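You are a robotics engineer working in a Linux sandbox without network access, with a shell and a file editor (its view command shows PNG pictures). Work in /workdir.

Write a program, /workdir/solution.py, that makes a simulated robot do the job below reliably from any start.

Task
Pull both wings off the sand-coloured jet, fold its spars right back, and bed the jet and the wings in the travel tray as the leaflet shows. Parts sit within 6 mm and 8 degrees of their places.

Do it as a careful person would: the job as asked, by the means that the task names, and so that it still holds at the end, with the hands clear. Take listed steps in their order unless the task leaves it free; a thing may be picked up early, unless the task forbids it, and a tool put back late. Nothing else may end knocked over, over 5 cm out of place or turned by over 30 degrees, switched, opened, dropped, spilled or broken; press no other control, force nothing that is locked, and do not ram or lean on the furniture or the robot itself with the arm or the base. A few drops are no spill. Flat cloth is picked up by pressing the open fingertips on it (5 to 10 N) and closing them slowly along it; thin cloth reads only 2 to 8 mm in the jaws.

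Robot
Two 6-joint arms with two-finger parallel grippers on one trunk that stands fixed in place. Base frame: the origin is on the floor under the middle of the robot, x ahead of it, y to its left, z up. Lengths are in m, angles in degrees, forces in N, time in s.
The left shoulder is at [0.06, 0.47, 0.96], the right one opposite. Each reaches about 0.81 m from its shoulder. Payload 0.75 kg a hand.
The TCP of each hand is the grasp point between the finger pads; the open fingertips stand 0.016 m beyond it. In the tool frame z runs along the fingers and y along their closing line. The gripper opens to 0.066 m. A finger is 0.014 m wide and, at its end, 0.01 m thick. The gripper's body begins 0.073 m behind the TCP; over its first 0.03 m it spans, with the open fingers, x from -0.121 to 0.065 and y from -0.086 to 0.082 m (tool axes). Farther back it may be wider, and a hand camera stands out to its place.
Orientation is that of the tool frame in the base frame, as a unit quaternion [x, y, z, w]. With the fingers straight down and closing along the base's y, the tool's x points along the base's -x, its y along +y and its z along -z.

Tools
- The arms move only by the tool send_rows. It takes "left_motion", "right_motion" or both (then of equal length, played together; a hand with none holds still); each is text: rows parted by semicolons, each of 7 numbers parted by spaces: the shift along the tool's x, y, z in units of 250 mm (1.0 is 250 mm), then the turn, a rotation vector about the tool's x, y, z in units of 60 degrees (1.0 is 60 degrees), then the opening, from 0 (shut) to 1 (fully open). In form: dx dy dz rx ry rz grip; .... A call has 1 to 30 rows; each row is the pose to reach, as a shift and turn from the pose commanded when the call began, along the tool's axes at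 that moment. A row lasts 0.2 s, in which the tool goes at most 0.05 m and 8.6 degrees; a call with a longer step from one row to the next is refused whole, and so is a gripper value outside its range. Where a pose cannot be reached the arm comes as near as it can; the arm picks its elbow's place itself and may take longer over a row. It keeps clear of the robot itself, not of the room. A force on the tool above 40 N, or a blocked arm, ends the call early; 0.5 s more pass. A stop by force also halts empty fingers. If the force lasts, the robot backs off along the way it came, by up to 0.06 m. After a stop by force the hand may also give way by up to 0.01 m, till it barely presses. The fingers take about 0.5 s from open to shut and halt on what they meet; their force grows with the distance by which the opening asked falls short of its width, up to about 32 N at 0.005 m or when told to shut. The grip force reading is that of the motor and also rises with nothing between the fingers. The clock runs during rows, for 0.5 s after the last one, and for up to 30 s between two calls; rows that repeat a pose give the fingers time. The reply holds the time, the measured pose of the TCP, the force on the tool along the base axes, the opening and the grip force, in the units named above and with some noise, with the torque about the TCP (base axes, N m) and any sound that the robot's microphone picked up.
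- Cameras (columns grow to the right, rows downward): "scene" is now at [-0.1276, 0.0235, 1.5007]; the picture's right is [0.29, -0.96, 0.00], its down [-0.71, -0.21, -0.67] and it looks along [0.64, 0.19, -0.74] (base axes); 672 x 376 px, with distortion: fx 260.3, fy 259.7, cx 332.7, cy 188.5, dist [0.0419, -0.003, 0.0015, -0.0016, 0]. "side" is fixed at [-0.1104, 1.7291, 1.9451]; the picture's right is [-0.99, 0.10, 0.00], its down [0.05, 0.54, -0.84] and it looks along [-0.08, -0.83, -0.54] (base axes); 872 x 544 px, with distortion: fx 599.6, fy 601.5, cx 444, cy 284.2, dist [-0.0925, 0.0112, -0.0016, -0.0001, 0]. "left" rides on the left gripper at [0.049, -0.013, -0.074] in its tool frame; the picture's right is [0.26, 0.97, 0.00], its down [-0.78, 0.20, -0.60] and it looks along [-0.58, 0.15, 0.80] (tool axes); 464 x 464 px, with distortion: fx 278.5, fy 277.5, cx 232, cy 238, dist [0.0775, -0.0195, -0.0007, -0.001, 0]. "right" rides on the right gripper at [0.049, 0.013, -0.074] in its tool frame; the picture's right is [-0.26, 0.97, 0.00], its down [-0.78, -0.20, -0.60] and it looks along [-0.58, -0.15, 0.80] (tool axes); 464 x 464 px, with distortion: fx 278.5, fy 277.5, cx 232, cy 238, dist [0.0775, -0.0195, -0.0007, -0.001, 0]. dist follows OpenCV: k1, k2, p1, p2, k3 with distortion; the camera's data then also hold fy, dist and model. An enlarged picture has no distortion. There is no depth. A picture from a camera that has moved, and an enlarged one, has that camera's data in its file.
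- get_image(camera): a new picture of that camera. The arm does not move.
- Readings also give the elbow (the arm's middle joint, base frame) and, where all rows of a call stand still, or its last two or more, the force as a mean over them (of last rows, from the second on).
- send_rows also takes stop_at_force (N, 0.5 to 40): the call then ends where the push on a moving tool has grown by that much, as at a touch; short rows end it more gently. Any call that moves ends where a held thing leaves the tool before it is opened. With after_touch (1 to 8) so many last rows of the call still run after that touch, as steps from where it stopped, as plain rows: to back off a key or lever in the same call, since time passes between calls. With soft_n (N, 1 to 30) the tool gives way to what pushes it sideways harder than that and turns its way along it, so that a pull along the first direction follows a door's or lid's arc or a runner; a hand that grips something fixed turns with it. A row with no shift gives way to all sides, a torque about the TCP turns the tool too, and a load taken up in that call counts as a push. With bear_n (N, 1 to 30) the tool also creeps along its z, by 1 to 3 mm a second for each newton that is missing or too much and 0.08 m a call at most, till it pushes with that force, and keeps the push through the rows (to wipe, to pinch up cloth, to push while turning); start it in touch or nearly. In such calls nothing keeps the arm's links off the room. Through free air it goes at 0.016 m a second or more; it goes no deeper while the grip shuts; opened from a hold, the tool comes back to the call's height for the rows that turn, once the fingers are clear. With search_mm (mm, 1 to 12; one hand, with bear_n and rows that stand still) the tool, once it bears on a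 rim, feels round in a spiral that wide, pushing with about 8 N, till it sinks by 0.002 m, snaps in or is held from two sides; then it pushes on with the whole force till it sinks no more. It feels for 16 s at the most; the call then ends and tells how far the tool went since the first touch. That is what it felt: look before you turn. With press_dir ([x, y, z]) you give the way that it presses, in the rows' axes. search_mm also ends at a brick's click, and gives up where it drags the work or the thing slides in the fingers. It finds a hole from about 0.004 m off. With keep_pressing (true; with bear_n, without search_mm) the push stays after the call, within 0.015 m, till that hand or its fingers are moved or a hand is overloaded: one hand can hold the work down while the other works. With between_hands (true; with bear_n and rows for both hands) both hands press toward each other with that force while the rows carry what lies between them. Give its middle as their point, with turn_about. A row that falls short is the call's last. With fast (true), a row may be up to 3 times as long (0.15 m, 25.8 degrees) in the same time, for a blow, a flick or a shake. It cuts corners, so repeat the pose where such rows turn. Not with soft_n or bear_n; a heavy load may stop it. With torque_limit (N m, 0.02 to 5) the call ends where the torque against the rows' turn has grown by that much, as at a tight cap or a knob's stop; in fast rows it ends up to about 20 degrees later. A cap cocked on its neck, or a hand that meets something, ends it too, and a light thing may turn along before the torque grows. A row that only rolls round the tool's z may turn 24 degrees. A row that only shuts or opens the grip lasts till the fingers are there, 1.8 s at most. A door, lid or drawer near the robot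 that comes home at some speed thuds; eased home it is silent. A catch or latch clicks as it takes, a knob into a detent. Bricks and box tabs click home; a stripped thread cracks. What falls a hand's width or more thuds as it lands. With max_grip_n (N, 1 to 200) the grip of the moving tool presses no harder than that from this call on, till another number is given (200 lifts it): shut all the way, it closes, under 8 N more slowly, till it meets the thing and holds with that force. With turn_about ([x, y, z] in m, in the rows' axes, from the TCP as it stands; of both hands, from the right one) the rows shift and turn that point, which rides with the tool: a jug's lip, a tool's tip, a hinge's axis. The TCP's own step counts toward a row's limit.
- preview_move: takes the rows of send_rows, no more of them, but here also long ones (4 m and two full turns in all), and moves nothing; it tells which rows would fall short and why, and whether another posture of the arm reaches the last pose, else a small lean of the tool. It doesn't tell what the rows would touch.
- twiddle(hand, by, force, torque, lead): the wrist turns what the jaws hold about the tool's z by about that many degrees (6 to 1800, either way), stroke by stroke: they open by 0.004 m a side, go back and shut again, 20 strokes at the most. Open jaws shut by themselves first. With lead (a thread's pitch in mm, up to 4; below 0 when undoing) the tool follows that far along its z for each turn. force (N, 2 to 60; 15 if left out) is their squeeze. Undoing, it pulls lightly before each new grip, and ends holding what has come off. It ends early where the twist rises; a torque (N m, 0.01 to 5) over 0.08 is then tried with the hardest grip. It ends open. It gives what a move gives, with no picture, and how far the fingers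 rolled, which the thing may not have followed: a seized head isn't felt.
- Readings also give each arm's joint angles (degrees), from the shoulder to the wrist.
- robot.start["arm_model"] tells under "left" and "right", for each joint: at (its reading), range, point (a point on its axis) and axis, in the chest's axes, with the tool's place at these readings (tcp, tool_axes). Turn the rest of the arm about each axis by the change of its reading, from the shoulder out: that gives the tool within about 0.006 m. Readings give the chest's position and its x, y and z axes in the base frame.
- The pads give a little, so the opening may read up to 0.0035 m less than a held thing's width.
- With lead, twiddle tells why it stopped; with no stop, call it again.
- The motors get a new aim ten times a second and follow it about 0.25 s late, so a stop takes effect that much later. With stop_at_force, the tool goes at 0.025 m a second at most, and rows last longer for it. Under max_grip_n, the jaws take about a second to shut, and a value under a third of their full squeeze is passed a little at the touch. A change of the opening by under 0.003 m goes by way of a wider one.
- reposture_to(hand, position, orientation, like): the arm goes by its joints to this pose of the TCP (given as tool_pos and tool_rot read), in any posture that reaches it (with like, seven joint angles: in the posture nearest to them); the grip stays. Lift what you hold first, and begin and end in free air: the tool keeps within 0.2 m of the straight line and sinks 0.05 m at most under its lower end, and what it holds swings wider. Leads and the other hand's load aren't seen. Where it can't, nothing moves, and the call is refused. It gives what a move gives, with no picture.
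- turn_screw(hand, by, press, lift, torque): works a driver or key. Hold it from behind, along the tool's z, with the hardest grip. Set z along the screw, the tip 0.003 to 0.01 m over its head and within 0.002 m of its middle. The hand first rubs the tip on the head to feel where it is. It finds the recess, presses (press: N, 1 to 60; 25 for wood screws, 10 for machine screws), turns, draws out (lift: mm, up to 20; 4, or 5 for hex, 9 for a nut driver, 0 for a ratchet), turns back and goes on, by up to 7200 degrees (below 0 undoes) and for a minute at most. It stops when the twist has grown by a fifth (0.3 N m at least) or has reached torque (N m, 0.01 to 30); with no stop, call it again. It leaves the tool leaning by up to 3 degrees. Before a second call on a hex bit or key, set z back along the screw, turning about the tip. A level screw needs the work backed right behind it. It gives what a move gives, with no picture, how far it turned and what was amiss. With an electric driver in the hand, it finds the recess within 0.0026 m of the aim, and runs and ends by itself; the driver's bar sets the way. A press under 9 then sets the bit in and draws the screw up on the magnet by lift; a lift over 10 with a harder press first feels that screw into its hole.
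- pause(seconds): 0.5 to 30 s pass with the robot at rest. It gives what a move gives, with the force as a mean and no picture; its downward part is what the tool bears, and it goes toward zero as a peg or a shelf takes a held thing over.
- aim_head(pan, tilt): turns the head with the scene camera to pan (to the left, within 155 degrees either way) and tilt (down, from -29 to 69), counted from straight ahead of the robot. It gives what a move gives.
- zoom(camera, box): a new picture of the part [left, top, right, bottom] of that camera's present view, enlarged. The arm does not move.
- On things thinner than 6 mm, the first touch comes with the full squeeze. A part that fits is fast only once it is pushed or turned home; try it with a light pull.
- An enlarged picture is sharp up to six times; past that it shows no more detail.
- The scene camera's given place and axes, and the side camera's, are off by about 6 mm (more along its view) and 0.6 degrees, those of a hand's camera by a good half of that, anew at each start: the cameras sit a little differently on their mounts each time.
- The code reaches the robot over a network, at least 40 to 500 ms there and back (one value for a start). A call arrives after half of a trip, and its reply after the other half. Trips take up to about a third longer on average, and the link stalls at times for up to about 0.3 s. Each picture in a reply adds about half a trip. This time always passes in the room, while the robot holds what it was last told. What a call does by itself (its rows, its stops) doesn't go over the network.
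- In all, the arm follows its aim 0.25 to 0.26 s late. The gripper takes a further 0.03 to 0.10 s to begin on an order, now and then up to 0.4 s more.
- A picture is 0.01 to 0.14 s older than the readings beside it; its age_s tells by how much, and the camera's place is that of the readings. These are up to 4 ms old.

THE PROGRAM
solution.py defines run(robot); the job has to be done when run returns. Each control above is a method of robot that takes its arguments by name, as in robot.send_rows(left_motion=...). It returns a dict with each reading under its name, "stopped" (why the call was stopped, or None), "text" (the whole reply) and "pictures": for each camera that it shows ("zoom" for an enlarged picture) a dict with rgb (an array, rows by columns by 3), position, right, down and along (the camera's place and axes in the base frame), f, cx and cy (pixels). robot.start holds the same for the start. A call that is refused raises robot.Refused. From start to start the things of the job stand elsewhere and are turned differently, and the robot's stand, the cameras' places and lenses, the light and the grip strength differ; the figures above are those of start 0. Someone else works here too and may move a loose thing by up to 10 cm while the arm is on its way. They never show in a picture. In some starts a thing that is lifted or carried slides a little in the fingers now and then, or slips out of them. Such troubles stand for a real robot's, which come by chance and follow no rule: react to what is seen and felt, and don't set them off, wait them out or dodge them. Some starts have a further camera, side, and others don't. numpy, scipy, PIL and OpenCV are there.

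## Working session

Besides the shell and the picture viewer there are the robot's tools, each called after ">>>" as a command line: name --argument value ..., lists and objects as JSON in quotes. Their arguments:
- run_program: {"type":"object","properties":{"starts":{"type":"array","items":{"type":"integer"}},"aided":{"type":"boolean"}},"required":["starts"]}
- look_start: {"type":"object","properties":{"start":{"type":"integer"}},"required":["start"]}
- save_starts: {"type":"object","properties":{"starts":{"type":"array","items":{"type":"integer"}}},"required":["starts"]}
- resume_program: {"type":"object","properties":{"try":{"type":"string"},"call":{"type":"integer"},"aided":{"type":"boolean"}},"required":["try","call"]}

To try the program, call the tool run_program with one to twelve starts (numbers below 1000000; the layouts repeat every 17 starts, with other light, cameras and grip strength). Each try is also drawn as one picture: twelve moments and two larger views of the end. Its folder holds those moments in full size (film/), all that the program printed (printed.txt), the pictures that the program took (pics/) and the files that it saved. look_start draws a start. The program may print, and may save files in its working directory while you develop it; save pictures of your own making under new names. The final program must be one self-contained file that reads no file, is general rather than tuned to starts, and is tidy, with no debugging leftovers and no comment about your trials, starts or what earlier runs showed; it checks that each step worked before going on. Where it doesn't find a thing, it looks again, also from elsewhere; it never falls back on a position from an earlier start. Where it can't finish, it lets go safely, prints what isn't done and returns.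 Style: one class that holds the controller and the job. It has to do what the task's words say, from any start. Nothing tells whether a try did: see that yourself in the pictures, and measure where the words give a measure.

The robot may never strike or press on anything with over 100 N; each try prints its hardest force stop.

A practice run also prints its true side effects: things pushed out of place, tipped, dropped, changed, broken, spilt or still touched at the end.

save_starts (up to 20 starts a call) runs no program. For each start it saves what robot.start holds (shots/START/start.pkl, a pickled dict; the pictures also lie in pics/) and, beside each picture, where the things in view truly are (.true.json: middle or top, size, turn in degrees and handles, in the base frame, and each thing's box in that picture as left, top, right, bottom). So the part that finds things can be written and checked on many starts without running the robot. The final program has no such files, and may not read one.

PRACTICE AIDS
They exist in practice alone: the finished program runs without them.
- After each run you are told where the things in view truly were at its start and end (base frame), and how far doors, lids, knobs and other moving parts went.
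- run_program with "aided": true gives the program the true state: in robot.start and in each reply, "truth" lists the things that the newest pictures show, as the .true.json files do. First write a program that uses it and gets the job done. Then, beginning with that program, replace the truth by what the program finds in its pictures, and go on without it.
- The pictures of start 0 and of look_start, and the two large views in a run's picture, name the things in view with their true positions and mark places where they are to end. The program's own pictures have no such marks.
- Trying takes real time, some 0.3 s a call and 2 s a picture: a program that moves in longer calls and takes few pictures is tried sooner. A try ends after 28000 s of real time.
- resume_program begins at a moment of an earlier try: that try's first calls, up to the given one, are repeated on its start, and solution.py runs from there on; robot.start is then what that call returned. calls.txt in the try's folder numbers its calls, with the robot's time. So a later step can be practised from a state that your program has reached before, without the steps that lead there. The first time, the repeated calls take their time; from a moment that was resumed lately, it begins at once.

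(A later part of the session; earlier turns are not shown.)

>>> run_program --starts '[1000,1001,1002,1003,1004,1005,1006,1007,1008,1009,1010,1011]' --aided false

```text
start 1000: the program ran to its end; ended at 1093 s after 405 calls; force stops 0; side effects: none; picture: runs/053_start1000/film.png
truly, at the start (base frame, m): sand-coloured jet middle [0.613, 0.272, 0.8], turned -123.0 degrees; sand-coloured port wing middle [0.393, 0.156, 0.753], turned -111.0 degrees; sand-coloured starboard wing middle [0.656, 0.159, 0.77], turned -97.0 degrees; travel tray middle [0.485, -0.215, 0.763], turned -90.0 degrees; travel board middle [0.505, 0.0, 0.747], turned -90.0 degrees
truly, at the end (base frame, m): sand-coloured jet middle [0.484, -0.214, 0.806], turned -90.0 degrees; sand-coloured port wing middle [0.415, -0.082, 0.772], turned 180.0 degrees; sand-coloured starboard wing middle [0.555, -0.082, 0.772], turned 0.0 degrees; port stub spar middle [0.415, -0.279, 0.803], turned to 48.0 degrees (shut 48.0, open 0.0); starboard stub spar middle [0.553, -0.279, 0.803], turned to 48.0 degrees (shut 48.0, open 0.0); travel tray middle [0.485, -0.215, 0.763], turned -90.0 degrees
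truly, parts that move: port stub spar turns from 48 (shut) to 0 (open) degrees: 0 at the start, 0 to 48 on the way, 48 at the end; starboard stub spar turns from 48 (shut) to 0 (open) degrees: 0 at the start, 0 to 48 on the way, 48 at the end
Done: the spars are folded, and the jet and both wings are in the tray.

start 1001: the program ran to its end; ended at 1393 s after 570 calls; force stops 0; side effects: none; picture: runs/053_start1001/film.png
truly, at the start (base frame, m): sand-coloured jet middle [0.55, 0.168, 0.8], turned -111.0 degrees; sand-coloured port wing middle [0.408, 0.043, 0.8], turned -73.0 degrees; sand-coloured starboard wing middle [0.655, 0.07, 0.796], turned -82.0 degrees; travel board middle [0.505, -0.1, 0.747], turned -90.0 degrees; travel tray middle [0.485, -0.315, 0.763], turned -90.0 degrees; port stub spar middle [0.457, 0.152, 0.797], turned to 0.0 degrees (shut 48.0, open 0.0); starboard stub spar middle [0.608, 0.093, 0.797], turned to 3.3 degrees (shut 48.0, open 0.0)
truly, at the end (base frame, m): sand-coloured jet middle [0.487, -0.315, 0.806], turned -90.0 degrees; sand-coloured port wing middle [0.418, -0.183, 0.772], turned 180.0 degrees; sand-coloured starboard wing middle [0.557, -0.185, 0.772], turned 0.0 degrees; port stub spar middle [0.418, -0.38, 0.803], turned to 48.0 degrees (shut 48.0, open 0.0); starboard stub spar middle [0.556, -0.38, 0.803], turned to 48.0 degrees (shut 48.0, open 0.0); travel tray middle [0.485, -0.315, 0.763], turned -90.0 degrees
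truly, parts that move: port stub spar turns from 48 (shut) to 0 (open) degrees: 0 at the start, 0 to 48 on the way, 48 at the end; starboard stub spar turns from 48 (shut) to 0 (open) degrees: 3.3 at the start, -0 to 48 on the way, 48 at the end
A step failed: the port wing sits tight.
A step failed: no way was found to move the port wing.
A step failed: the right arm halted: stopped in row 11 (left hand): the held thing left the tool; the commanded pose is now the measured one.
A step failed: the right arm halted: stopped in row 9 (right hand): the held thing left the tool; the commanded pose is now the measured one.
Done: the spars are folded, and the jet and both wings are in the tray.

start 1002: the program ran to its end; ended at 1066 s after 434 calls; force stops 0; side effects: none; picture: runs/053_start1002/film.png
truly, at the start (base frame, m): sand-coloured jet middle [0.515, 0.225, 0.8], turned -90.0 degrees; sand-coloured port wing middle [0.395, 0.169, 0.797], turned -90.0 degrees; sand-coloured starboard wing middle [0.635, 0.169, 0.797], turned -90.0 degrees; port stub spar middle [0.434, 0.177, 0.797], turned to 0.0 degrees (shut 48.0, open 0.0); travel tray middle [0.485, -0.215, 0.763], turned -90.0 degrees; travel board middle [0.505, 0.0, 0.747], turned -90.0 degrees
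truly, at the end (base frame, m): sand-coloured jet middle [0.488, -0.214, 0.806], turned -90.0 degrees; sand-coloured port wing middle [0.418, -0.084, 0.772], turned 180.0 degrees; sand-coloured starboard wing middle [0.557, -0.085, 0.772], turned 0.0 degrees; port stub spar middle [0.419, -0.28, 0.803], turned to 48.0 degrees (shut 48.0, open 0.0); starboard stub spar middle [0.557, -0.279, 0.803], turned to 48.0 degrees (shut 48.0, open 0.0); travel tray middle [0.486, -0.215, 0.763], turned -90.0 degrees
truly, parts that move: port stub spar turns from 48 (shut) to 0 (open) degrees: 0 at the start, 0 to 48 on the way, 48 at the end; starboard stub spar turns from 48 (shut) to 0 (open) degrees: 6 at the start, 6 to 48 on the way, 48 at the end
A step failed: the left arm halted: stopped in row 5 (left hand): the held thing left the tool; the commanded pose is now the measured one.
A step failed: the left arm halted: stopped in row 24 (left hand): the held thing left the tool; the commanded pose is now the measured one.
A step failed: the port wing is not where it should be.
Done: the spars are folded, and the jet and both wings are in the tray.

start 1003: the program ran to its end; ended at 1385 s after 480 calls; force stops 0; side effects: none; picture: runs/053_start1003/film.png
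truly, at the start (base frame, m): sand-coloured jet middle [0.551, 0.23, 0.8], turned -102.0 degrees; sand-coloured port wing middle [0.394, 0.167, 0.753], turned -97.0 degrees; sand-coloured starboard wing middle [0.635, 0.17, 0.794], turned -90.0 degrees; travel board middle [0.505, 0.0, 0.747], turned -90.0 degrees; travel tray middle [0.485, -0.215, 0.763], turned -90.0 degrees; port stub spar middle [0.461, 0.199, 0.797], turned to 0.0 degrees (shut 48.0, open 0.0); starboard stub spar middle [0.621, 0.166, 0.797], turned to 0.0 degrees (shut 48.0, open 0.0)
truly, at the end (base frame, m): sand-coloured jet middle [0.484, -0.214, 0.806], turned -90.0 degrees; sand-coloured port wing middle [0.415, -0.082, 0.772], turned 180.0 degrees; sand-coloured starboard wing middle [0.555, -0.082, 0.772], turned 0.0 degrees; port stub spar middle [0.415, -0.28, 0.803], turned to 48.0 degrees (shut 48.0, open 0.0); starboard stub spar middle [0.553, -0.28, 0.803], turned to 47.9 degrees (shut 48.0, open 0.0); travel tray middle [0.485, -0.215, 0.763], turned -90.0 degrees
truly, parts that move: port stub spar turns from 48 (shut) to 0 (open) degrees: 0 at the start, 0 to 48 on the way, 48 at the end; starboard stub spar turns from 48 (shut) to 0 (open) degrees: 0 at the start, 0 to 48 on the way, 47.9 at the end
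Done: the spars are folded, and the jet and both wings are in the tray.

start 1004: the program ran to its end; ended at 1064 s after 428 calls; force stops 0; side effects: none; picture: runs/053_start1004/film.png
truly, at the start (base frame, m): sand-coloured jet middle [0.497, 0.241, 0.8], turned -35.0 degrees; sand-coloured port wing middle [0.345, 0.119, 0.753], turned -90.0 degrees; sand-coloured starboard wing middle [0.581, 0.118, 0.792], turned -88.0 degrees; travel board middle [0.455, -0.05, 0.747], turned -90.0 degrees; travel tray middle [0.435, -0.265, 0.763], turned -90.0 degrees; port stub spar middle [0.49, 0.146, 0.797], turned to 0.0 degrees (shut 48.0, open 0.0)
truly, at the end (base frame, m): sand-coloured jet middle [0.437, -0.265, 0.806], turned -90.0 degrees; sand-coloured port wing middle [0.364, -0.134, 0.772], turned 180.0 degrees; sand-coloured starboard wing middle [0.506, -0.132, 0.772], turned 0.0 degrees; port stub spar middle [0.368, -0.33, 0.803], turned to 47.8 degrees (shut 48.0, open 0.0); starboard stub spar middle [0.506, -0.33, 0.803], turned to 47.8 degrees (shut 48.0, open 0.0); travel tray middle [0.435, -0.265, 0.763], turned -90.0 degrees
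truly, parts that move: port stub spar turns from 48 (shut) to 0 (open) degrees: 0 at the start, 0 to 48 on the way, 47.8 at the end; starboard stub spar turns from 48 (shut) to 0 (open) degrees: 0 at the start, 0 to 48 on the way, 47.8 at the end
Done: the spars are folded, and the jet and both wings are in the tray.

start 1005: the program ran to its end; ended at 732 s after 370 calls; force stops 0; side effects: none; picture: runs/053_start1005/film.png
truly, at the start (base frame, m): sand-coloured jet middle [0.543, 0.236, 0.8], turned -80.0 degrees; sand-coloured port wing middle [0.445, 0.161, 0.753], turned -96.0 degrees; sand-coloured starboard wing middle [0.685, 0.169, 0.753], turned -89.0 degrees; port stub spar middle [0.471, 0.175, 0.797], turned to 0.0 degrees (shut 48.0, open 0.0); travel tray middle [0.535, -0.215, 0.763], turned -90.0 degrees; travel board middle [0.555, 0.0, 0.747], turned -90.0 degrees
truly, at the end (base frame, m): sand-coloured jet middle [0.536, -0.215, 0.806], turned -90.0 degrees; sand-coloured port wing middle [0.466, -0.084, 0.772], turned -180.0 degrees; sand-coloured starboard wing middle [0.607, -0.083, 0.772], turned 0.0 degrees; port stub spar middle [0.467, -0.28, 0.803], turned to 47.8 degrees (shut 48.0, open 0.0)
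truly, parts that move: port stub spar turns from 48 (shut) to 0 (open) degrees: 0 at the start, 0 to 48 on the way, 47.8 at the end; starboard stub spar turns from 48 (shut) to 0 (open) degrees: 0 at the start, 0 to 48 on the way, 48 at the end
A step failed: the port wing is not where it should be.
Done: the spars are folded, and the jet and both wings are in the tray.

start 1006: the program ran to its end; ended at 810 s after 387 calls; force stops 0; side effects: none; picture: runs/053_start1006/film.png
truly, at the start (base frame, m): sand-coloured jet middle [0.452, 0.217, 0.8], turned -98.0 degrees; sand-coloured port wing middle [0.347, 0.067, 0.808], turned -90.0 degrees; sand-coloured starboard wing middle [0.581, 0.068, 0.753], turned -87.0 degrees; port stub spar middle [0.364, 0.181, 0.797], turned to 0.0 degrees (shut 48.0, open 0.0); starboard stub spar middle [0.526, 0.158, 0.797], turned to 0.0 degrees (shut 48.0, open 0.0); travel board middle [0.455, -0.1, 0.747], turned -90.0 degrees; travel tray middle [0.435, -0.315, 0.763], turned -90.0 degrees
truly, at the end (base frame, m): sand-coloured jet middle [0.436, -0.314, 0.806], turned -90.0 degrees; sand-coloured port wing middle [0.366, -0.185, 0.772], turned 179.0 degrees; sand-coloured starboard wing middle [0.506, -0.184, 0.772], turned 0.0 degrees; port stub spar middle [0.367, -0.379, 0.803], turned to 47.6 degrees (shut 48.0, open 0.0); starboard stub spar middle [0.505, -0.379, 0.803], turned to 48.0 degrees (shut 48.0, open 0.0); travel tray middle [0.435, -0.315, 0.763], turned -90.0 degrees
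truly, parts that move: port stub spar turns from 48 (shut) to 0 (open) degrees: 0 at the start, 0 to 48 on the way, 47.6 at the end; starboard stub spar turns from 48 (shut) to 0 (open) degrees: 0 at the start, 0 to 48 on the way, 48 at the end
A step failed: the port wing sits tight.
A step failed: the port wing is not where it should be.
A step failed: the starboard wing is not where it should be.
Done: the spars are folded, and the jet and both wings are in the tray.

start 1007: the program ran to its end; ended at 720 s after 293 calls; force stops 0; side effects: none; picture: runs/053_start1007/film.png
truly, at the start (base frame, m): sand-coloured jet middle [0.497, 0.278, 0.8], turned -133.0 degrees; sand-coloured port wing middle [0.347, 0.118, 0.753], turned -101.0 degrees; sand-coloured starboard wing middle [0.585, 0.119, 0.753], turned -90.0 degrees; travel board middle [0.455, -0.05, 0.747], turned -90.0 degrees; travel tray middle [0.435, -0.265, 0.763], turned -90.0 degrees; starboard stub spar middle [0.524, 0.187, 0.797], turned to 0.0 degrees (shut 48.0, open 0.0)
truly, at the end (base frame, m): sand-coloured jet middle [0.435, -0.264, 0.806], turned -90.0 degrees; sand-coloured port wing middle [0.366, -0.133, 0.772], turned 180.0 degrees; sand-coloured starboard wing middle [0.506, -0.132, 0.772], turned 0.0 degrees; port stub spar middle [0.366, -0.329, 0.803], turned to 47.9 degrees (shut 48.0, open 0.0); starboard stub spar middle [0.503, -0.329, 0.803], turned to 47.9 degrees (shut 48.0, open 0.0); travel tray middle [0.435, -0.265, 0.763], turned -90.0 degrees
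truly, parts that move: starboard stub spar turns from 48 (shut) to 0 (open) degrees: 0 at the start, 0 to 48 on the way, 47.9 at the end; port stub spar turns from 48 (shut) to 0 (open) degrees: 0 at the start, 0 to 48 on the way, 47.9 at the end
Done: the spars are folded, and the jet and both wings are in the tray.

start 1008: the program ran to its end; ended at 965 s after 375 calls; force stops 0; side effects: none; picture: runs/053_start1008/film.png
truly, at the start (base frame, m): sand-coloured jet middle [0.489, 0.297, 0.8], turned -24.0 degrees; sand-coloured port wing middle [0.395, 0.169, 0.753], turned -90.0 degrees; sand-coloured starboard wing middle [0.705, 0.155, 0.749], turned -90.0 degrees; starboard stub spar middle [0.566, 0.352, 0.797], turned to 0.0 degrees (shut 48.0, open 0.0); port stub spar middle [0.501, 0.203, 0.797], turned to 0.0 degrees (shut 48.0, open 0.0); travel tray middle [0.485, -0.215, 0.763], turned -90.0 degrees; travel board middle [0.505, 0.0, 0.747], turned -90.0 degrees
truly, at the end (base frame, m): sand-coloured jet middle [0.488, -0.213, 0.806], turned -90.0 degrees; sand-coloured port wing middle [0.417, -0.083, 0.772], turned 180.0 degrees; sand-coloured starboard wing middle [0.557, -0.083, 0.772], turned -1.0 degrees; port stub spar middle [0.42, -0.278, 0.803], turned to 48.0 degrees (shut 48.0, open 0.0); starboard stub spar middle [0.558, -0.278, 0.803], turned to 47.8 degrees (shut 48.0, open 0.0); travel tray middle [0.486, -0.215, 0.763], turned -90.0 degrees
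truly, parts that move: starboard stub spar turns from 48 (shut) to 0 (open) degrees: 0 at the start, 0 to 48 on the way, 47.8 at the end; port stub spar turns from 48 (shut) to 0 (open) degrees: 0 at the start, 0 to 48 on the way, 48 at the end
Done: the spars are folded, and the jet and both wings are in the tray.

start 1009: the program ran to its end; ended at 669 s after 336 calls; force stops 0; side effects: none; picture: runs/053_start1009/film.png
truly, at the start (base frame, m): sand-coloured jet middle [0.534, 0.234, 0.8], turned -129.0 degrees; sand-coloured port wing middle [0.346, 0.108, 0.753], turned -96.0 degrees; sand-coloured starboard wing middle [0.584, 0.118, 0.753], turned -90.0 degrees; travel tray middle [0.435, -0.265, 0.763], turned -90.0 degrees; travel board middle [0.455, -0.05, 0.747], turned -90.0 degrees; port stub spar middle [0.44, 0.247, 0.797], turned to 0.0 degrees (shut 48.0, open 0.0); starboard stub spar middle [0.568, 0.145, 0.797], turned to 0.0 degrees (shut 48.0, open 0.0); travel leaflet middle [0.789, -0.246, 0.873], turned -92.0 degrees
truly, at the end (base frame, m): sand-coloured jet middle [0.437, -0.263, 0.806], turned -90.0 degrees; sand-coloured port wing middle [0.367, -0.131, 0.772], turned 180.0 degrees; sand-coloured starboard wing middle [0.508, -0.132, 0.772], turned 0.0 degrees; port stub spar middle [0.368, -0.328, 0.803], turned to 48.0 degrees (shut 48.0, open 0.0); starboard stub spar middle [0.506, -0.328, 0.803], turned to 48.0 degrees (shut 48.0, open 0.0); travel tray middle [0.436, -0.265, 0.763], turned -90.0 degrees
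truly, parts that move: port stub spar turns from 48 (shut) to 0 (open) degrees: 0 at the start, 0 to 48 on the way, 48 at the end; starboard stub spar turns from 48 (shut) to 0 (open) degrees: 0 at the start, 0 to 48 on the way, 48 at the end
A step failed: the left arm halted: stopped in row 16 (left hand): the held thing left the tool; the commanded pose is now the measured one.
A step failed: the port wing is not where it should be.
Done: the spars are folded, and the jet and both wings are in the tray.

start 1010: the program ran to its end; ended at 734 s after 346 calls; force stops 0; side effects: none; picture: runs/053_start1010/film.png
truly, at the start (base frame, m): sand-coloured jet middle [0.51, 0.255, 0.8], turned -105.0 degrees; sand-coloured port wing middle [0.391, 0.172, 0.802], turned -90.0 degrees; sand-coloured starboard wing middle [0.637, 0.169, 0.797], turned -97.0 degrees; port stub spar middle [0.419, 0.23, 0.797], turned to 0.0 degrees (shut 48.0, open 0.0); starboard stub spar middle [0.576, 0.186, 0.797], turned to 1.5 degrees (shut 48.0, open 0.0); travel tray middle [0.485, -0.215, 0.763], turned -90.0 degrees; travel board middle [0.505, 0.0, 0.747], turned -90.0 degrees
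truly, at the end (base frame, m): sand-coloured jet middle [0.486, -0.214, 0.806], turned -90.0 degrees; sand-coloured port wing middle [0.416, -0.084, 0.772], turned 179.0 degrees; sand-coloured starboard wing middle [0.556, -0.084, 0.772], turned 0.0 degrees; port stub spar middle [0.417, -0.279, 0.803], turned to 48.0 degrees (shut 48.0, open 0.0); starboard stub spar middle [0.555, -0.279, 0.803], turned to 47.7 degrees (shut 48.0, open 0.0); travel tray middle [0.485, -0.215, 0.763], turned -90.0 degrees
truly, parts that move: port stub spar turns from 48 (shut) to 0 (open) degrees: 0 at the start, 0 to 48 on the way, 48 at the end; starboard stub spar turns from 48 (shut) to 0 (open) degrees: 1.5 at the start, 1.5 to 48 on the way, 47.7 at the end
Done: the spars are folded, and the jet and both wings are in the tray.

start 1011: the program ran to its end; ended at 708 s after 315 calls; force stops 0; side effects: none; picture: runs/053_start1011/film.png
truly, at the start (base frame, m): sand-coloured jet middle [0.485, 0.254, 0.8], turned -95.0 degrees; sand-coloured port wing middle [0.335, 0.128, 0.753], turned -60.0 degrees; sand-coloured starboard wing middle [0.626, 0.131, 0.753], turned -115.0 degrees; port stub spar middle [0.4, 0.213, 0.797], turned to 0.0 degrees (shut 48.0, open 0.0); starboard stub spar middle [0.562, 0.199, 0.797], turned to 0.0 degrees (shut 48.0, open 0.0); travel board middle [0.455, -0.05, 0.747], turned -90.0 degrees; travel tray middle [0.435, -0.265, 0.763], turned -90.0 degrees
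truly, at the end (base frame, m): sand-coloured jet middle [0.437, -0.263, 0.806], turned -90.0 degrees; sand-coloured port wing middle [0.366, -0.132, 0.772], turned 180.0 degrees; sand-coloured starboard wing middle [0.507, -0.132, 0.772], turned -1.0 degrees; port stub spar middle [0.368, -0.329, 0.803], turned to 47.9 degrees (shut 48.0, open 0.0); starboard stub spar middle [0.506, -0.329, 0.803], turned to 48.0 degrees (shut 48.0, open 0.0); travel tray middle [0.436, -0.265, 0.763], turned -90.0 degrees
truly, parts that move: port stub spar turns from 48 (shut) to 0 (open) degrees: 0 at the start, 0 to 48 on the way, 47.9 at the end; starboard stub spar turns from 48 (shut) to 0 (open) degrees: 0 at the start, 0 to 48 on the way, 48 at the end
A step failed: the port wing is not where it should be.
Done: the spars are folded, and the jet and both wings are in the tray.
```

View /workdir/runs/053_start1002/film.png

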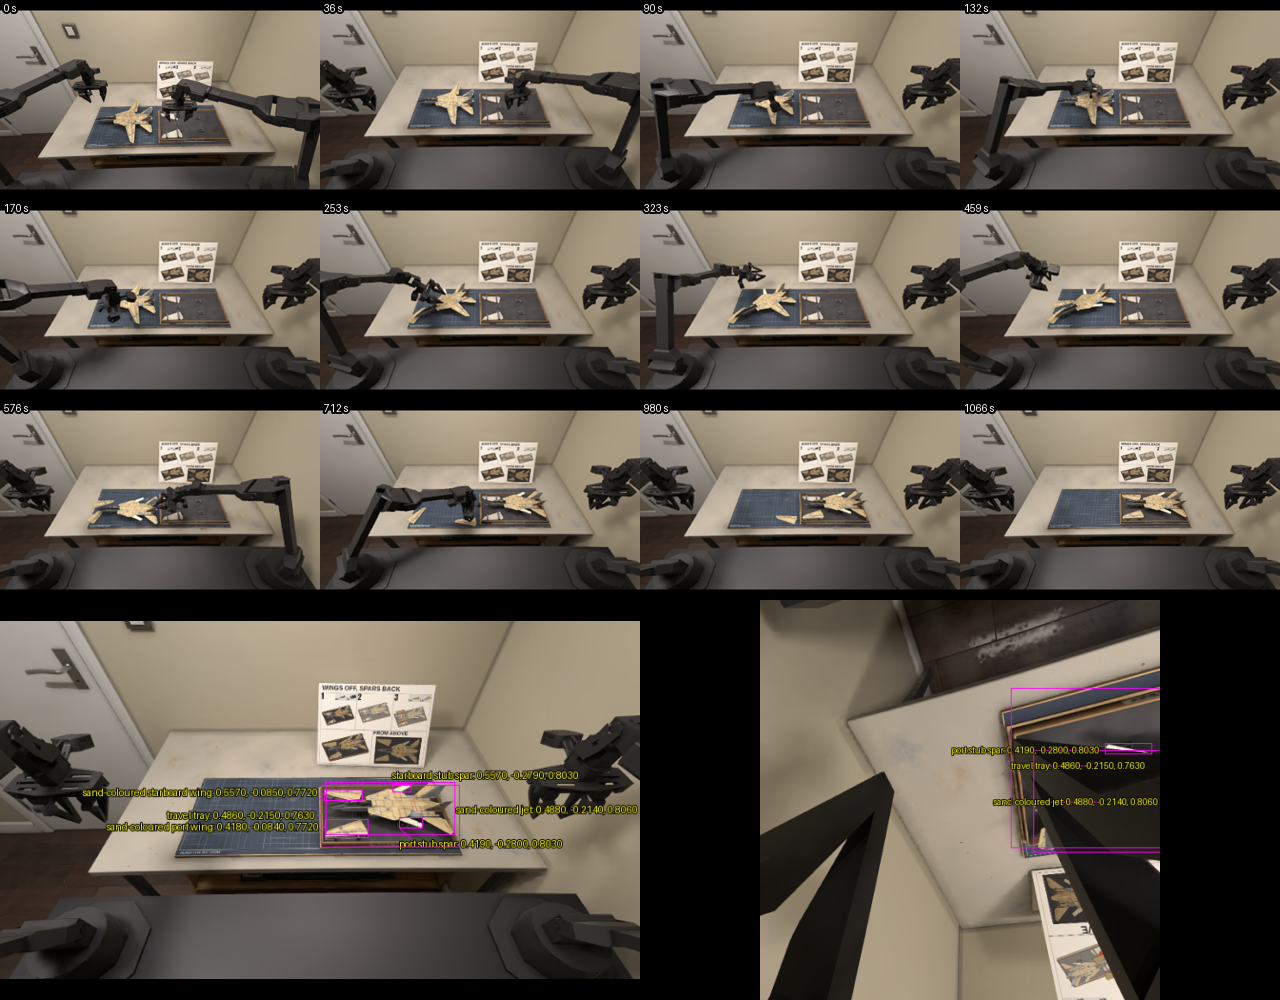

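```bash
cd /workdir && ls runs/053_start1002 | head; head -5 runs/053_start1002/calls.txt | cut -c1-160; grep -il "thud\|crack\|sound" runs/053_*/calls.txt; cp solution.py dev/solution_053.py
```

```text
calls.txt
film
film.png
pics
printed.txt
solution.py
1 0.2 s get_image
2 0.8 s get_image
3 2.0 s send_rows
4 4.0 s reposture_to
5 5.3 s send_rows
```

>>> run_program --starts '[1012,1013,1014,1015,1016,1017,1018,1019,1020,1021,1022,1023]' --aided false

```text
start 1012: the program ran to its end; ended at 654 s after 313 calls; force stops 0; side effects: none; picture: runs/054_start1012/film.png
truly, at the start (base frame, m): sand-coloured jet middle [0.574, 0.248, 0.8], turned -86.0 degrees; sand-coloured port wing middle [0.445, 0.118, 0.753], turned -84.0 degrees; sand-coloured starboard wing middle [0.717, 0.137, 0.753], turned -132.0 degrees; port stub spar middle [0.496, 0.194, 0.797], turned to 0.0 degrees (shut 48.0, open 0.0); starboard stub spar middle [0.659, 0.206, 0.797], turned to 0.0 degrees (shut 48.0, open 0.0); travel board middle [0.555, -0.05, 0.747], turned -90.0 degrees
truly, at the end (base frame, m): sand-coloured jet middle [0.537, -0.263, 0.806], turned -90.0 degrees; sand-coloured port wing middle [0.466, -0.132, 0.772], turned 180.0 degrees; sand-coloured starboard wing middle [0.605, -0.132, 0.772], turned 0.0 degrees; port stub spar middle [0.468, -0.329, 0.803], turned to 47.9 degrees (shut 48.0, open 0.0); starboard stub spar middle [0.606, -0.328, 0.803], turned to 47.9 degrees (shut 48.0, open 0.0); travel tray middle [0.535, -0.265, 0.763], turned -90.0 degrees
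truly, parts that move: port stub spar turns from 48 (shut) to 0 (open) degrees: 0 at the start, 0 to 48 on the way, 47.9 at the end; starboard stub spar turns from 48 (shut) to 0 (open) degrees: 0 at the start, 0 to 48 on the way, 47.9 at the end
Done: the spars are folded, and the jet and both wings are in the tray.

start 1013: the program ran to its end; ended at 699 s after 360 calls; force stops 0; side effects: none; picture: runs/054_start1013/film.png
truly, at the start (base frame, m): sand-coloured jet middle [0.515, 0.175, 0.8], turned -90.0 degrees; sand-coloured port wing middle [0.395, 0.119, 0.797], turned -90.0 degrees; sand-coloured starboard wing middle [0.635, 0.119, 0.797], turned -90.0 degrees; port stub spar middle [0.434, 0.127, 0.797], turned to 0.0 degrees (shut 48.0, open 0.0); travel tray middle [0.485, -0.265, 0.763], turned -90.0 degrees; travel board middle [0.505, -0.05, 0.747], turned -90.0 degrees
truly, at the end (base frame, m): sand-coloured jet middle [0.486, -0.264, 0.806], turned -90.0 degrees; sand-coloured port wing middle [0.415, -0.133, 0.772], turned 180.0 degrees; sand-coloured starboard wing middle [0.555, -0.133, 0.772], turned -1.0 degrees; port stub spar middle [0.417, -0.329, 0.803], turned to 48.0 degrees (shut 48.0, open 0.0); starboard stub spar middle [0.555, -0.33, 0.803], turned to 48.0 degrees (shut 48.0, open 0.0); travel tray middle [0.485, -0.265, 0.763], turned -90.0 degrees
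truly, parts that move: port stub spar turns from 48 (shut) to 0 (open) degrees: 0 at the start, 0 to 48 on the way, 48 at the end; starboard stub spar turns from 48 (shut) to 0 (open) degrees: 1.1 at the start, 1.1 to 48 on the way, 48 at the end
Done: the spars are folded, and the jet and both wings are in the tray.

start 1014: the program ran to its end; ended at 950 s after 443 calls; force stops 0; side effects: none; picture: runs/054_start1014/film.png
truly, at the start (base frame, m): sand-coloured jet middle [0.467, 0.215, 0.8], turned -56.0 degrees; sand-coloured port wing middle [0.395, 0.118, 0.753], turned -89.0 degrees; sand-coloured starboard wing middle [0.635, 0.119, 0.794], turned -90.0 degrees; port stub spar middle [0.426, 0.13, 0.797], turned to 0.0 degrees (shut 48.0, open 0.0); starboard stub spar middle [0.562, 0.22, 0.797], turned to 0.0 degrees (shut 48.0, open 0.0); travel tray middle [0.485, -0.265, 0.763], turned -90.0 degrees; travel board middle [0.505, -0.05, 0.747], turned -90.0 degrees
truly, at the end (base frame, m): sand-coloured jet middle [0.488, -0.262, 0.806], turned -90.0 degrees; sand-coloured port wing middle [0.417, -0.131, 0.772], turned 180.0 degrees; sand-coloured starboard wing middle [0.557, -0.134, 0.772], turned -1.0 degrees; port stub spar middle [0.42, -0.328, 0.803], turned to 47.7 degrees (shut 48.0, open 0.0); starboard stub spar middle [0.558, -0.328, 0.803], turned to 48.0 degrees (shut 48.0, open 0.0); travel tray middle [0.486, -0.264, 0.763], turned -90.0 degrees
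truly, parts that move: port stub spar turns from 48 (shut) to 0 (open) degrees: 0 at the start, 0 to 48 on the way, 47.7 at the end; starboard stub spar turns from 48 (shut) to 0 (open) degrees: 0 at the start, 0 to 48 on the way, 48 at the end
A step failed: the starboard wing is not where it should be.
A step failed: the port wing is not where it should be.
Done: the spars are folded, and the jet and both wings are in the tray.

start 1015: the program ran to its end; ended at 583 s after 296 calls; force stops 0; side effects: none; picture: runs/054_start1015/film.png
truly, at the start (base frame, m): sand-coloured jet middle [0.5, 0.212, 0.8], turned -112.0 degrees; sand-coloured port wing middle [0.342, 0.134, 0.753], turned 134.0 degrees; sand-coloured starboard wing middle [0.584, 0.119, 0.753], turned -90.0 degrees; port stub spar middle [0.406, 0.197, 0.797], turned to 0.0 degrees (shut 48.0, open 0.0); travel board middle [0.455, -0.05, 0.747], turned -90.0 degrees; travel tray middle [0.435, -0.265, 0.763], turned -90.0 degrees; starboard stub spar middle [0.558, 0.137, 0.797], turned to 0.0 degrees (shut 48.0, open 0.0)
truly, at the end (base frame, m): sand-coloured jet middle [0.437, -0.262, 0.806], turned -90.0 degrees; sand-coloured port wing middle [0.369, -0.131, 0.772], turned 180.0 degrees; sand-coloured starboard wing middle [0.508, -0.13, 0.772], turned 0.0 degrees; port stub spar middle [0.368, -0.327, 0.803], turned to 48.0 degrees (shut 48.0, open 0.0); starboard stub spar middle [0.506, -0.327, 0.803], turned to 48.0 degrees (shut 48.0, open 0.0); travel tray middle [0.436, -0.264, 0.763], turned -90.0 degrees
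truly, parts that move: port stub spar turns from 48 (shut) to 0 (open) degrees: 0 at the start, 0 to 48 on the way, 48 at the end; starboard stub spar turns from 48 (shut) to 0 (open) degrees: 0 at the start, 0 to 48 on the way, 48 at the end
Done: the spars are folded, and the jet and both wings are in the tray.

start 1016: the program ran to its end; ended at 748 s after 321 calls; force stops 0; side effects: none; picture: runs/054_start1016/film.png
truly, at the start (base frame, m): sand-coloured jet middle [0.575, 0.211, 0.796], turned -153.0 degrees; sand-coloured port wing middle [0.345, 0.119, 0.753], turned -90.0 degrees; sand-coloured starboard wing middle [0.592, 0.118, 0.762], turned -80.0 degrees; travel board middle [0.455, -0.05, 0.747], turned -90.0 degrees; travel tray middle [0.435, -0.265, 0.763], turned -90.0 degrees; starboard stub spar middle [0.568, 0.116, 0.796], turned to -0.0 degrees (shut 48.0, open 0.0); port stub spar middle [0.495, 0.262, 0.796], turned to -0.0 degrees (shut 48.0, open 0.0)
truly, at the end (base frame, m): sand-coloured jet middle [0.436, -0.263, 0.806], turned -90.0 degrees; sand-coloured port wing middle [0.367, -0.132, 0.772], turned 180.0 degrees; sand-coloured starboard wing middle [0.506, -0.132, 0.772], turned 0.0 degrees; port stub spar middle [0.367, -0.328, 0.803], turned to 47.7 degrees (shut 48.0, open 0.0); starboard stub spar middle [0.505, -0.329, 0.803], turned to 47.9 degrees (shut 48.0, open 0.0); travel tray middle [0.435, -0.265, 0.763], turned -90.0 degrees
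truly, parts that move: starboard stub spar turns from 48 (shut) to 0 (open) degrees: -0 at the start, -0 to 48 on the way, 47.9 at the end; port stub spar turns from 48 (shut) to 0 (open) degrees: -0 at the start, -0 to 48 on the way, 47.7 at the end
Done: the spars are folded, and the jet and both wings are in the tray.

start 1017: the program ran to its end; ended at 1284 s after 503 calls; force stops 0; side effects: none; picture: runs/054_start1017/film.png
truly, at the start (base frame, m): sand-coloured jet middle [0.613, 0.272, 0.8], turned -123.0 degrees; sand-coloured port wing middle [0.393, 0.156, 0.753], turned -111.0 degrees; sand-coloured starboard wing middle [0.656, 0.16, 0.77], turned -97.0 degrees; port stub spar middle [0.518, 0.277, 0.797], turned to 0.0 degrees (shut 48.0, open 0.0); travel board middle [0.505, 0.0, 0.747], turned -90.0 degrees; starboard stub spar middle [0.654, 0.188, 0.797], turned to 0.0 degrees (shut 48.0, open 0.0); travel tray middle [0.485, -0.215, 0.763], turned -90.0 degrees
truly, at the end (base frame, m): sand-coloured jet middle [0.487, -0.214, 0.806], turned -90.0 degrees; sand-coloured port wing middle [0.418, -0.083, 0.772], turned 180.0 degrees; sand-coloured starboard wing middle [0.557, -0.084, 0.772], turned 0.0 degrees; port stub spar middle [0.418, -0.279, 0.803], turned to 48.0 degrees (shut 48.0, open 0.0); starboard stub spar middle [0.556, -0.28, 0.803], turned to 47.8 degrees (shut 48.0, open 0.0); travel tray middle [0.485, -0.215, 0.763], turned -90.0 degrees
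truly, parts that move: port stub spar turns from 48 (shut) to 0 (open) degrees: 0 at the start, 0 to 48 on the way, 48 at the end; starboard stub spar turns from 48 (shut) to 0 (open) degrees: 0 at the start, 0 to 48 on the way, 47.8 at the end
A step failed: the left arm halted: stopped in row 15 (left hand): the held thing left the tool; the commanded pose is now the measured one.
A step failed: the left arm halted: stopped in row 17 (left hand): the held thing left the tool; the commanded pose is now the measured one.
A step failed: the port wing is not where it should be.
Done: the spars are folded, and the jet and both wings are in the tray.

start 1018: the program ran to its end; ended at 1403 s after 589 calls; force stops 0; side effects: none; picture: runs/054_start1018/film.png
truly, at the start (base frame, m): sand-coloured jet middle [0.55, 0.168, 0.8], turned -111.0 degrees; sand-coloured port wing middle [0.408, 0.043, 0.8], turned -73.0 degrees; sand-coloured starboard wing middle [0.655, 0.07, 0.796], turned -82.0 degrees; travel board middle [0.505, -0.1, 0.747], turned -90.0 degrees; travel tray middle [0.485, -0.315, 0.763], turned -90.0 degrees; port stub spar middle [0.457, 0.152, 0.797], turned to 0.0 degrees (shut 48.0, open 0.0); starboard stub spar middle [0.608, 0.093, 0.797], turned to 3.3 degrees (shut 48.0, open 0.0)
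truly, at the end (base frame, m): sand-coloured jet middle [0.485, -0.316, 0.806], turned -90.0 degrees; sand-coloured port wing middle [0.415, -0.183, 0.772], turned 180.0 degrees; sand-coloured starboard wing middle [0.556, -0.185, 0.772], turned -1.0 degrees; port stub spar middle [0.416, -0.382, 0.803], turned to 48.0 degrees (shut 48.0, open 0.0); starboard stub spar middle [0.554, -0.382, 0.803], turned to 48.0 degrees (shut 48.0, open 0.0); travel tray middle [0.485, -0.315, 0.763], turned -90.0 degrees
truly, parts that move: port stub spar turns from 48 (shut) to 0 (open) degrees: 0 at the start, 0 to 48 on the way, 48 at the end; starboard stub spar turns from 48 (shut) to 0 (open) degrees: 3.3 at the start, -0 to 48 on the way, 48 at the end
A step failed: the port wing sits tight.
A step failed: the fingers missed the port wing.
A step failed: the fingers missed the starboard wing.
A step failed: the fingers missed the starboard wing.
A step failed: the starboard wing is not where it should be.
Done: the spars are folded, and the jet and both wings are in the tray.

start 1019: the program ran to its end; ended at 743 s after 379 calls; force stops 0; side effects: none; picture: runs/054_start1019/film.png
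truly, at the start (base frame, m): sand-coloured jet middle [0.515, 0.225, 0.8], turned -90.0 degrees; sand-coloured port wing middle [0.395, 0.169, 0.797], turned -90.0 degrees; sand-coloured starboard wing middle [0.635, 0.169, 0.797], turned -90.0 degrees; port stub spar middle [0.434, 0.177, 0.797], turned to 0.0 degrees (shut 48.0, open 0.0); travel board middle [0.505, 0.0, 0.747], turned -90.0 degrees; travel tray middle [0.485, -0.215, 0.763], turned -90.0 degrees
truly, at the end (base frame, m): sand-coloured jet middle [0.488, -0.214, 0.806], turned -90.0 degrees; sand-coloured port wing middle [0.416, -0.084, 0.772], turned 180.0 degrees; sand-coloured starboard wing middle [0.556, -0.083, 0.772], turned 0.0 degrees; port stub spar middle [0.419, -0.28, 0.803], turned to 47.9 degrees (shut 48.0, open 0.0); starboard stub spar middle [0.557, -0.279, 0.803], turned to 47.9 degrees (shut 48.0, open 0.0); travel tray middle [0.485, -0.215, 0.763], turned -90.0 degrees
truly, parts that move: port stub spar turns from 48 (shut) to 0 (open) degrees: 0 at the start, 0 to 48 on the way, 47.9 at the end; starboard stub spar turns from 48 (shut) to 0 (open) degrees: 3 at the start, 2.6 to 48 on the way, 47.9 at the end
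Done: the spars are folded, and the jet and both wings are in the tray.

start 1020: the program ran to its end; ended at 1290 s after 473 calls; force stops 0; side effects: none; picture: runs/054_start1020/film.png
truly, at the start (base frame, m): sand-coloured jet middle [0.551, 0.23, 0.8], turned -102.0 degrees; sand-coloured port wing middle [0.394, 0.167, 0.753], turned -97.0 degrees; sand-coloured starboard wing middle [0.635, 0.169, 0.794], turned -90.0 degrees; travel tray middle [0.485, -0.215, 0.763], turned -90.0 degrees; travel board middle [0.505, 0.0, 0.747], turned -90.0 degrees; port stub spar middle [0.462, 0.199, 0.797], turned to 0.0 degrees (shut 48.0, open 0.0)
truly, at the end (base frame, m): sand-coloured jet middle [0.486, -0.213, 0.806], turned -90.0 degrees; sand-coloured port wing middle [0.416, -0.084, 0.772], turned -180.0 degrees; sand-coloured starboard wing middle [0.555, -0.083, 0.772], turned 0.0 degrees; port stub spar middle [0.417, -0.278, 0.803], turned to 48.0 degrees (shut 48.0, open 0.0); starboard stub spar middle [0.555, -0.279, 0.803], turned to 48.0 degrees (shut 48.0, open 0.0); travel tray middle [0.485, -0.215, 0.763], turned -90.0 degrees
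truly, parts that move: port stub spar turns from 48 (shut) to 0 (open) degrees: 0 at the start, 0 to 48 on the way, 48 at the end; starboard stub spar turns from 48 (shut) to 0 (open) degrees: 0 at the start, 0 to 48 on the way, 48 at the end
A step failed: the jet is not where it should be.
Done: the spars are folded, and the jet and both wings are in the tray.

start 1021: the program ran to its end; ended at 921 s after 432 calls; force stops 0; side effects: none; picture: runs/054_start1021/film.png
truly, at the start (base frame, m): sand-coloured jet middle [0.497, 0.241, 0.8], turned -35.0 degrees; sand-coloured port wing middle [0.345, 0.119, 0.753], turned -90.0 degrees; sand-coloured starboard wing middle [0.581, 0.118, 0.792], turned -88.0 degrees; travel board middle [0.455, -0.05, 0.747], turned -90.0 degrees; travel tray middle [0.435, -0.265, 0.763], turned -90.0 degrees; port stub spar middle [0.49, 0.146, 0.797], turned to 0.0 degrees (shut 48.0, open 0.0); starboard stub spar middle [0.583, 0.28, 0.797], turned to 0.0 degrees (shut 48.0, open 0.0)
truly, at the end (base frame, m): sand-coloured jet middle [0.437, -0.263, 0.806], turned -90.0 degrees; sand-coloured port wing middle [0.366, -0.134, 0.772], turned 180.0 degrees; sand-coloured starboard wing middle [0.507, -0.134, 0.772], turned 0.0 degrees; port stub spar middle [0.367, -0.328, 0.803], turned to 48.0 degrees (shut 48.0, open 0.0); starboard stub spar middle [0.505, -0.329, 0.803], turned to 47.7 degrees (shut 48.0, open 0.0); travel tray middle [0.435, -0.265, 0.763], turned -90.0 degrees
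truly, parts that move: port stub spar turns from 48 (shut) to 0 (open) degrees: 0 at the start, 0 to 48 on the way, 48 at the end; starboard stub spar turns from 48 (shut) to 0 (open) degrees: 0 at the start, 0 to 48 on the way, 47.7 at the end
A step failed: the fingers missed the starboard wing.
Done: the spars are folded, and the jet and both wings are in the tray.

start 1022: the program ran to its end; ended at 680 s after 320 calls; force stops 0; side effects: none; picture: runs/054_start1022/film.png
truly, at the start (base frame, m): sand-coloured jet middle [0.543, 0.236, 0.8], turned -80.0 degrees; sand-coloured port wing middle [0.445, 0.161, 0.753], turned -96.0 degrees; sand-coloured starboard wing middle [0.685, 0.169, 0.753], turned -89.0 degrees; travel tray middle [0.535, -0.215, 0.763], turned -90.0 degrees; travel board middle [0.555, 0.0, 0.747], turned -90.0 degrees; port stub spar middle [0.471, 0.175, 0.797], turned to 0.0 degrees (shut 48.0, open 0.0); starboard stub spar middle [0.631, 0.202, 0.797], turned to 0.0 degrees (shut 48.0, open 0.0)
truly, at the end (base frame, m): sand-coloured jet middle [0.537, -0.215, 0.806], turned -90.0 degrees; sand-coloured port wing middle [0.465, -0.084, 0.772], turned 180.0 degrees; sand-coloured starboard wing middle [0.607, -0.083, 0.772], turned 0.0 degrees; port stub spar middle [0.469, -0.281, 0.803], turned to 48.0 degrees (shut 48.0, open 0.0)
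truly, parts that move: port stub spar turns from 48 (shut) to 0 (open) degrees: 0 at the start, 0 to 48 on the way, 48 at the end; starboard stub spar turns from 48 (shut) to 0 (open) degrees: 0 at the start, 0 to 48 on the way, 48 at the end
Done: the spars are folded, and the jet and both wings are in the tray.

start 1023: the program ran to its end; ended at 961 s after 393 calls; force stops 0; side effects: none; picture: runs/054_start1023/film.png
truly, at the start (base frame, m): sand-coloured jet middle [0.452, 0.217, 0.8], turned -98.0 degrees; sand-coloured port wing middle [0.347, 0.067, 0.808], turned -90.0 degrees; sand-coloured starboard wing middle [0.581, 0.068, 0.753], turned -87.0 degrees; port stub spar middle [0.364, 0.181, 0.797], turned to 0.0 degrees (shut 48.0, open 0.0); travel board middle [0.455, -0.1, 0.747], turned -90.0 degrees; starboard stub spar middle [0.526, 0.158, 0.797], turned to 0.0 degrees (shut 48.0, open 0.0); travel tray middle [0.435, -0.315, 0.763], turned -90.0 degrees
truly, at the end (base frame, m): sand-coloured jet middle [0.439, -0.313, 0.806], turned -90.0 degrees; sand-coloured port wing middle [0.367, -0.183, 0.772], turned 179.0 degrees; sand-coloured starboard wing middle [0.508, -0.182, 0.772], turned 0.0 degrees; port stub spar middle [0.37, -0.378, 0.803], turned to 47.7 degrees (shut 48.0, open 0.0); starboard stub spar middle [0.508, -0.378, 0.803], turned to 47.8 degrees (shut 48.0, open 0.0); travel tray middle [0.437, -0.315, 0.763], turned -90.0 degrees
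truly, parts that move: port stub spar turns from 48 (shut) to 0 (open) degrees: 0 at the start, 0 to 48 on the way, 47.7 at the end; starboard stub spar turns from 48 (shut) to 0 (open) degrees: 0 at the start, 0 to 48 on the way, 47.8 at the end
A step failed: the port wing sits tight.
A step failed: the port wing is not where it should be.
A step failed: the right arm halted: stopped in row 15 (right hand): the held thing left the tool; the commanded pose is now the measured one.
A step failed: the port wing is not where it should be.
Done: the spars are folded, and the jet and both wings are in the tray.
```

```bash
cd /workdir && md5sum solution.py dev/solution_053.py && wc -l solution.py && python3 -m py_compile solution.py && echo compiles && grep -nE "open\(|pickle|np\.load|imread|imwrite|truth|savez|\.save\(" solution.py; grep -nE "^class |^def " solution.py; ls -d */ | head -50
```

```text
70faa9a5f9c75125e1ff8678f8001737  solution.py
70faa9a5f9c75125e1ff8678f8001737  dev/solution_053.py
2127 solution.py
compiles
29:def shift(x=0.0, y=0.0, z=0.0):
35:def turn(axis, degrees):
44:def frame(axes, origin):
50:def inverse(pose):
54:def place(pose, points):
58:def unit(vectors):
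62:def nudge(pose, step):
68:def gap(start, goal):
74:def apart(start, goal):
79:def heading(pose):
83:def levelled(pose):
87:def lean(pose):
112:def forward(joints):
120:def backward(poses):
137:def parking(side):
141:def tool_at(tips, along, closing):
148:def slanted(bearing, angle):
155:def edges(chain, channel, spacing=5.0, closed=False, inside=None, facing=None):
170:def merged(groups):
178:def moved(pose, groups):
185:def solid(corners):
200:def prism(outline, bottom, top):
204:def block(xs, ys, zs):
208:def rectangle(xs, ys, z):
212:def depth(solids, points):
218:def hidden(solids, points, eye, margin):
236:def carried(pose, solids):
242:def both_sides(solids):
246:def skin_of(pose, solids):
250:def clearance(pose, solids, points):
293:def tray_edges():
336:def jet_edges():
376:def handed(side):
381:def spar_frame(side, angle):
385:def new_tray(pose):
389:def new_jet(pose, spars):
394:def new_wing(side, pose):
409:def hand_solids(side, opening):
418:def hand_points(side, opening):
423:def finger_edges(opening):
438:def read_view(picture):
449:def colour_gains(view):
460:def develop(view, gains):
478:def coloured(view, face, tray, screens):
491:def project(view, points):
501:def rays(view, pixels):
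507:def sample(image, pixels):
514:def plan_points(middle, half, height, cell):
520:def shown(view, points, screens=(), margin=1.5):
531:def visible(view, groups, pose, screens=(), margin=1.5, backdrops=(), within=np.inf):
548:def unscreened(view, screens):
561:def match(view, group, reach):
591:def align(pose, sightings, prior, spread, reaches):
618:def grid_turn(view):
641:def paint(shapes, angle, half, cell, ground=0.0):
650:def search(evidence, shapes, height, count, angles=range(0, 360, 6)):
666:def distinct(found, count, spacing):
675:def find_board(view):
705:def wing_grips(side, face, room, stations, pitches=PITCHES):
725:def changed(grip, **changes):
729:def fin_grips():
743:def spots_on_mat(feet, height):
750:def spread_over(poses, points):
755:def way_in(tool):
759:def fingertips(pose, opening):
763:def corners_of(thing):
767:def cheapest_chain(cost, final):
782:class Trouble(Exception):
786:class NoWay(Trouble):
790:class JetPacker:
2126:def run(robot):
__pycache__/
dev/
pics/
runs/
shots/
src/
start0/
v/
```

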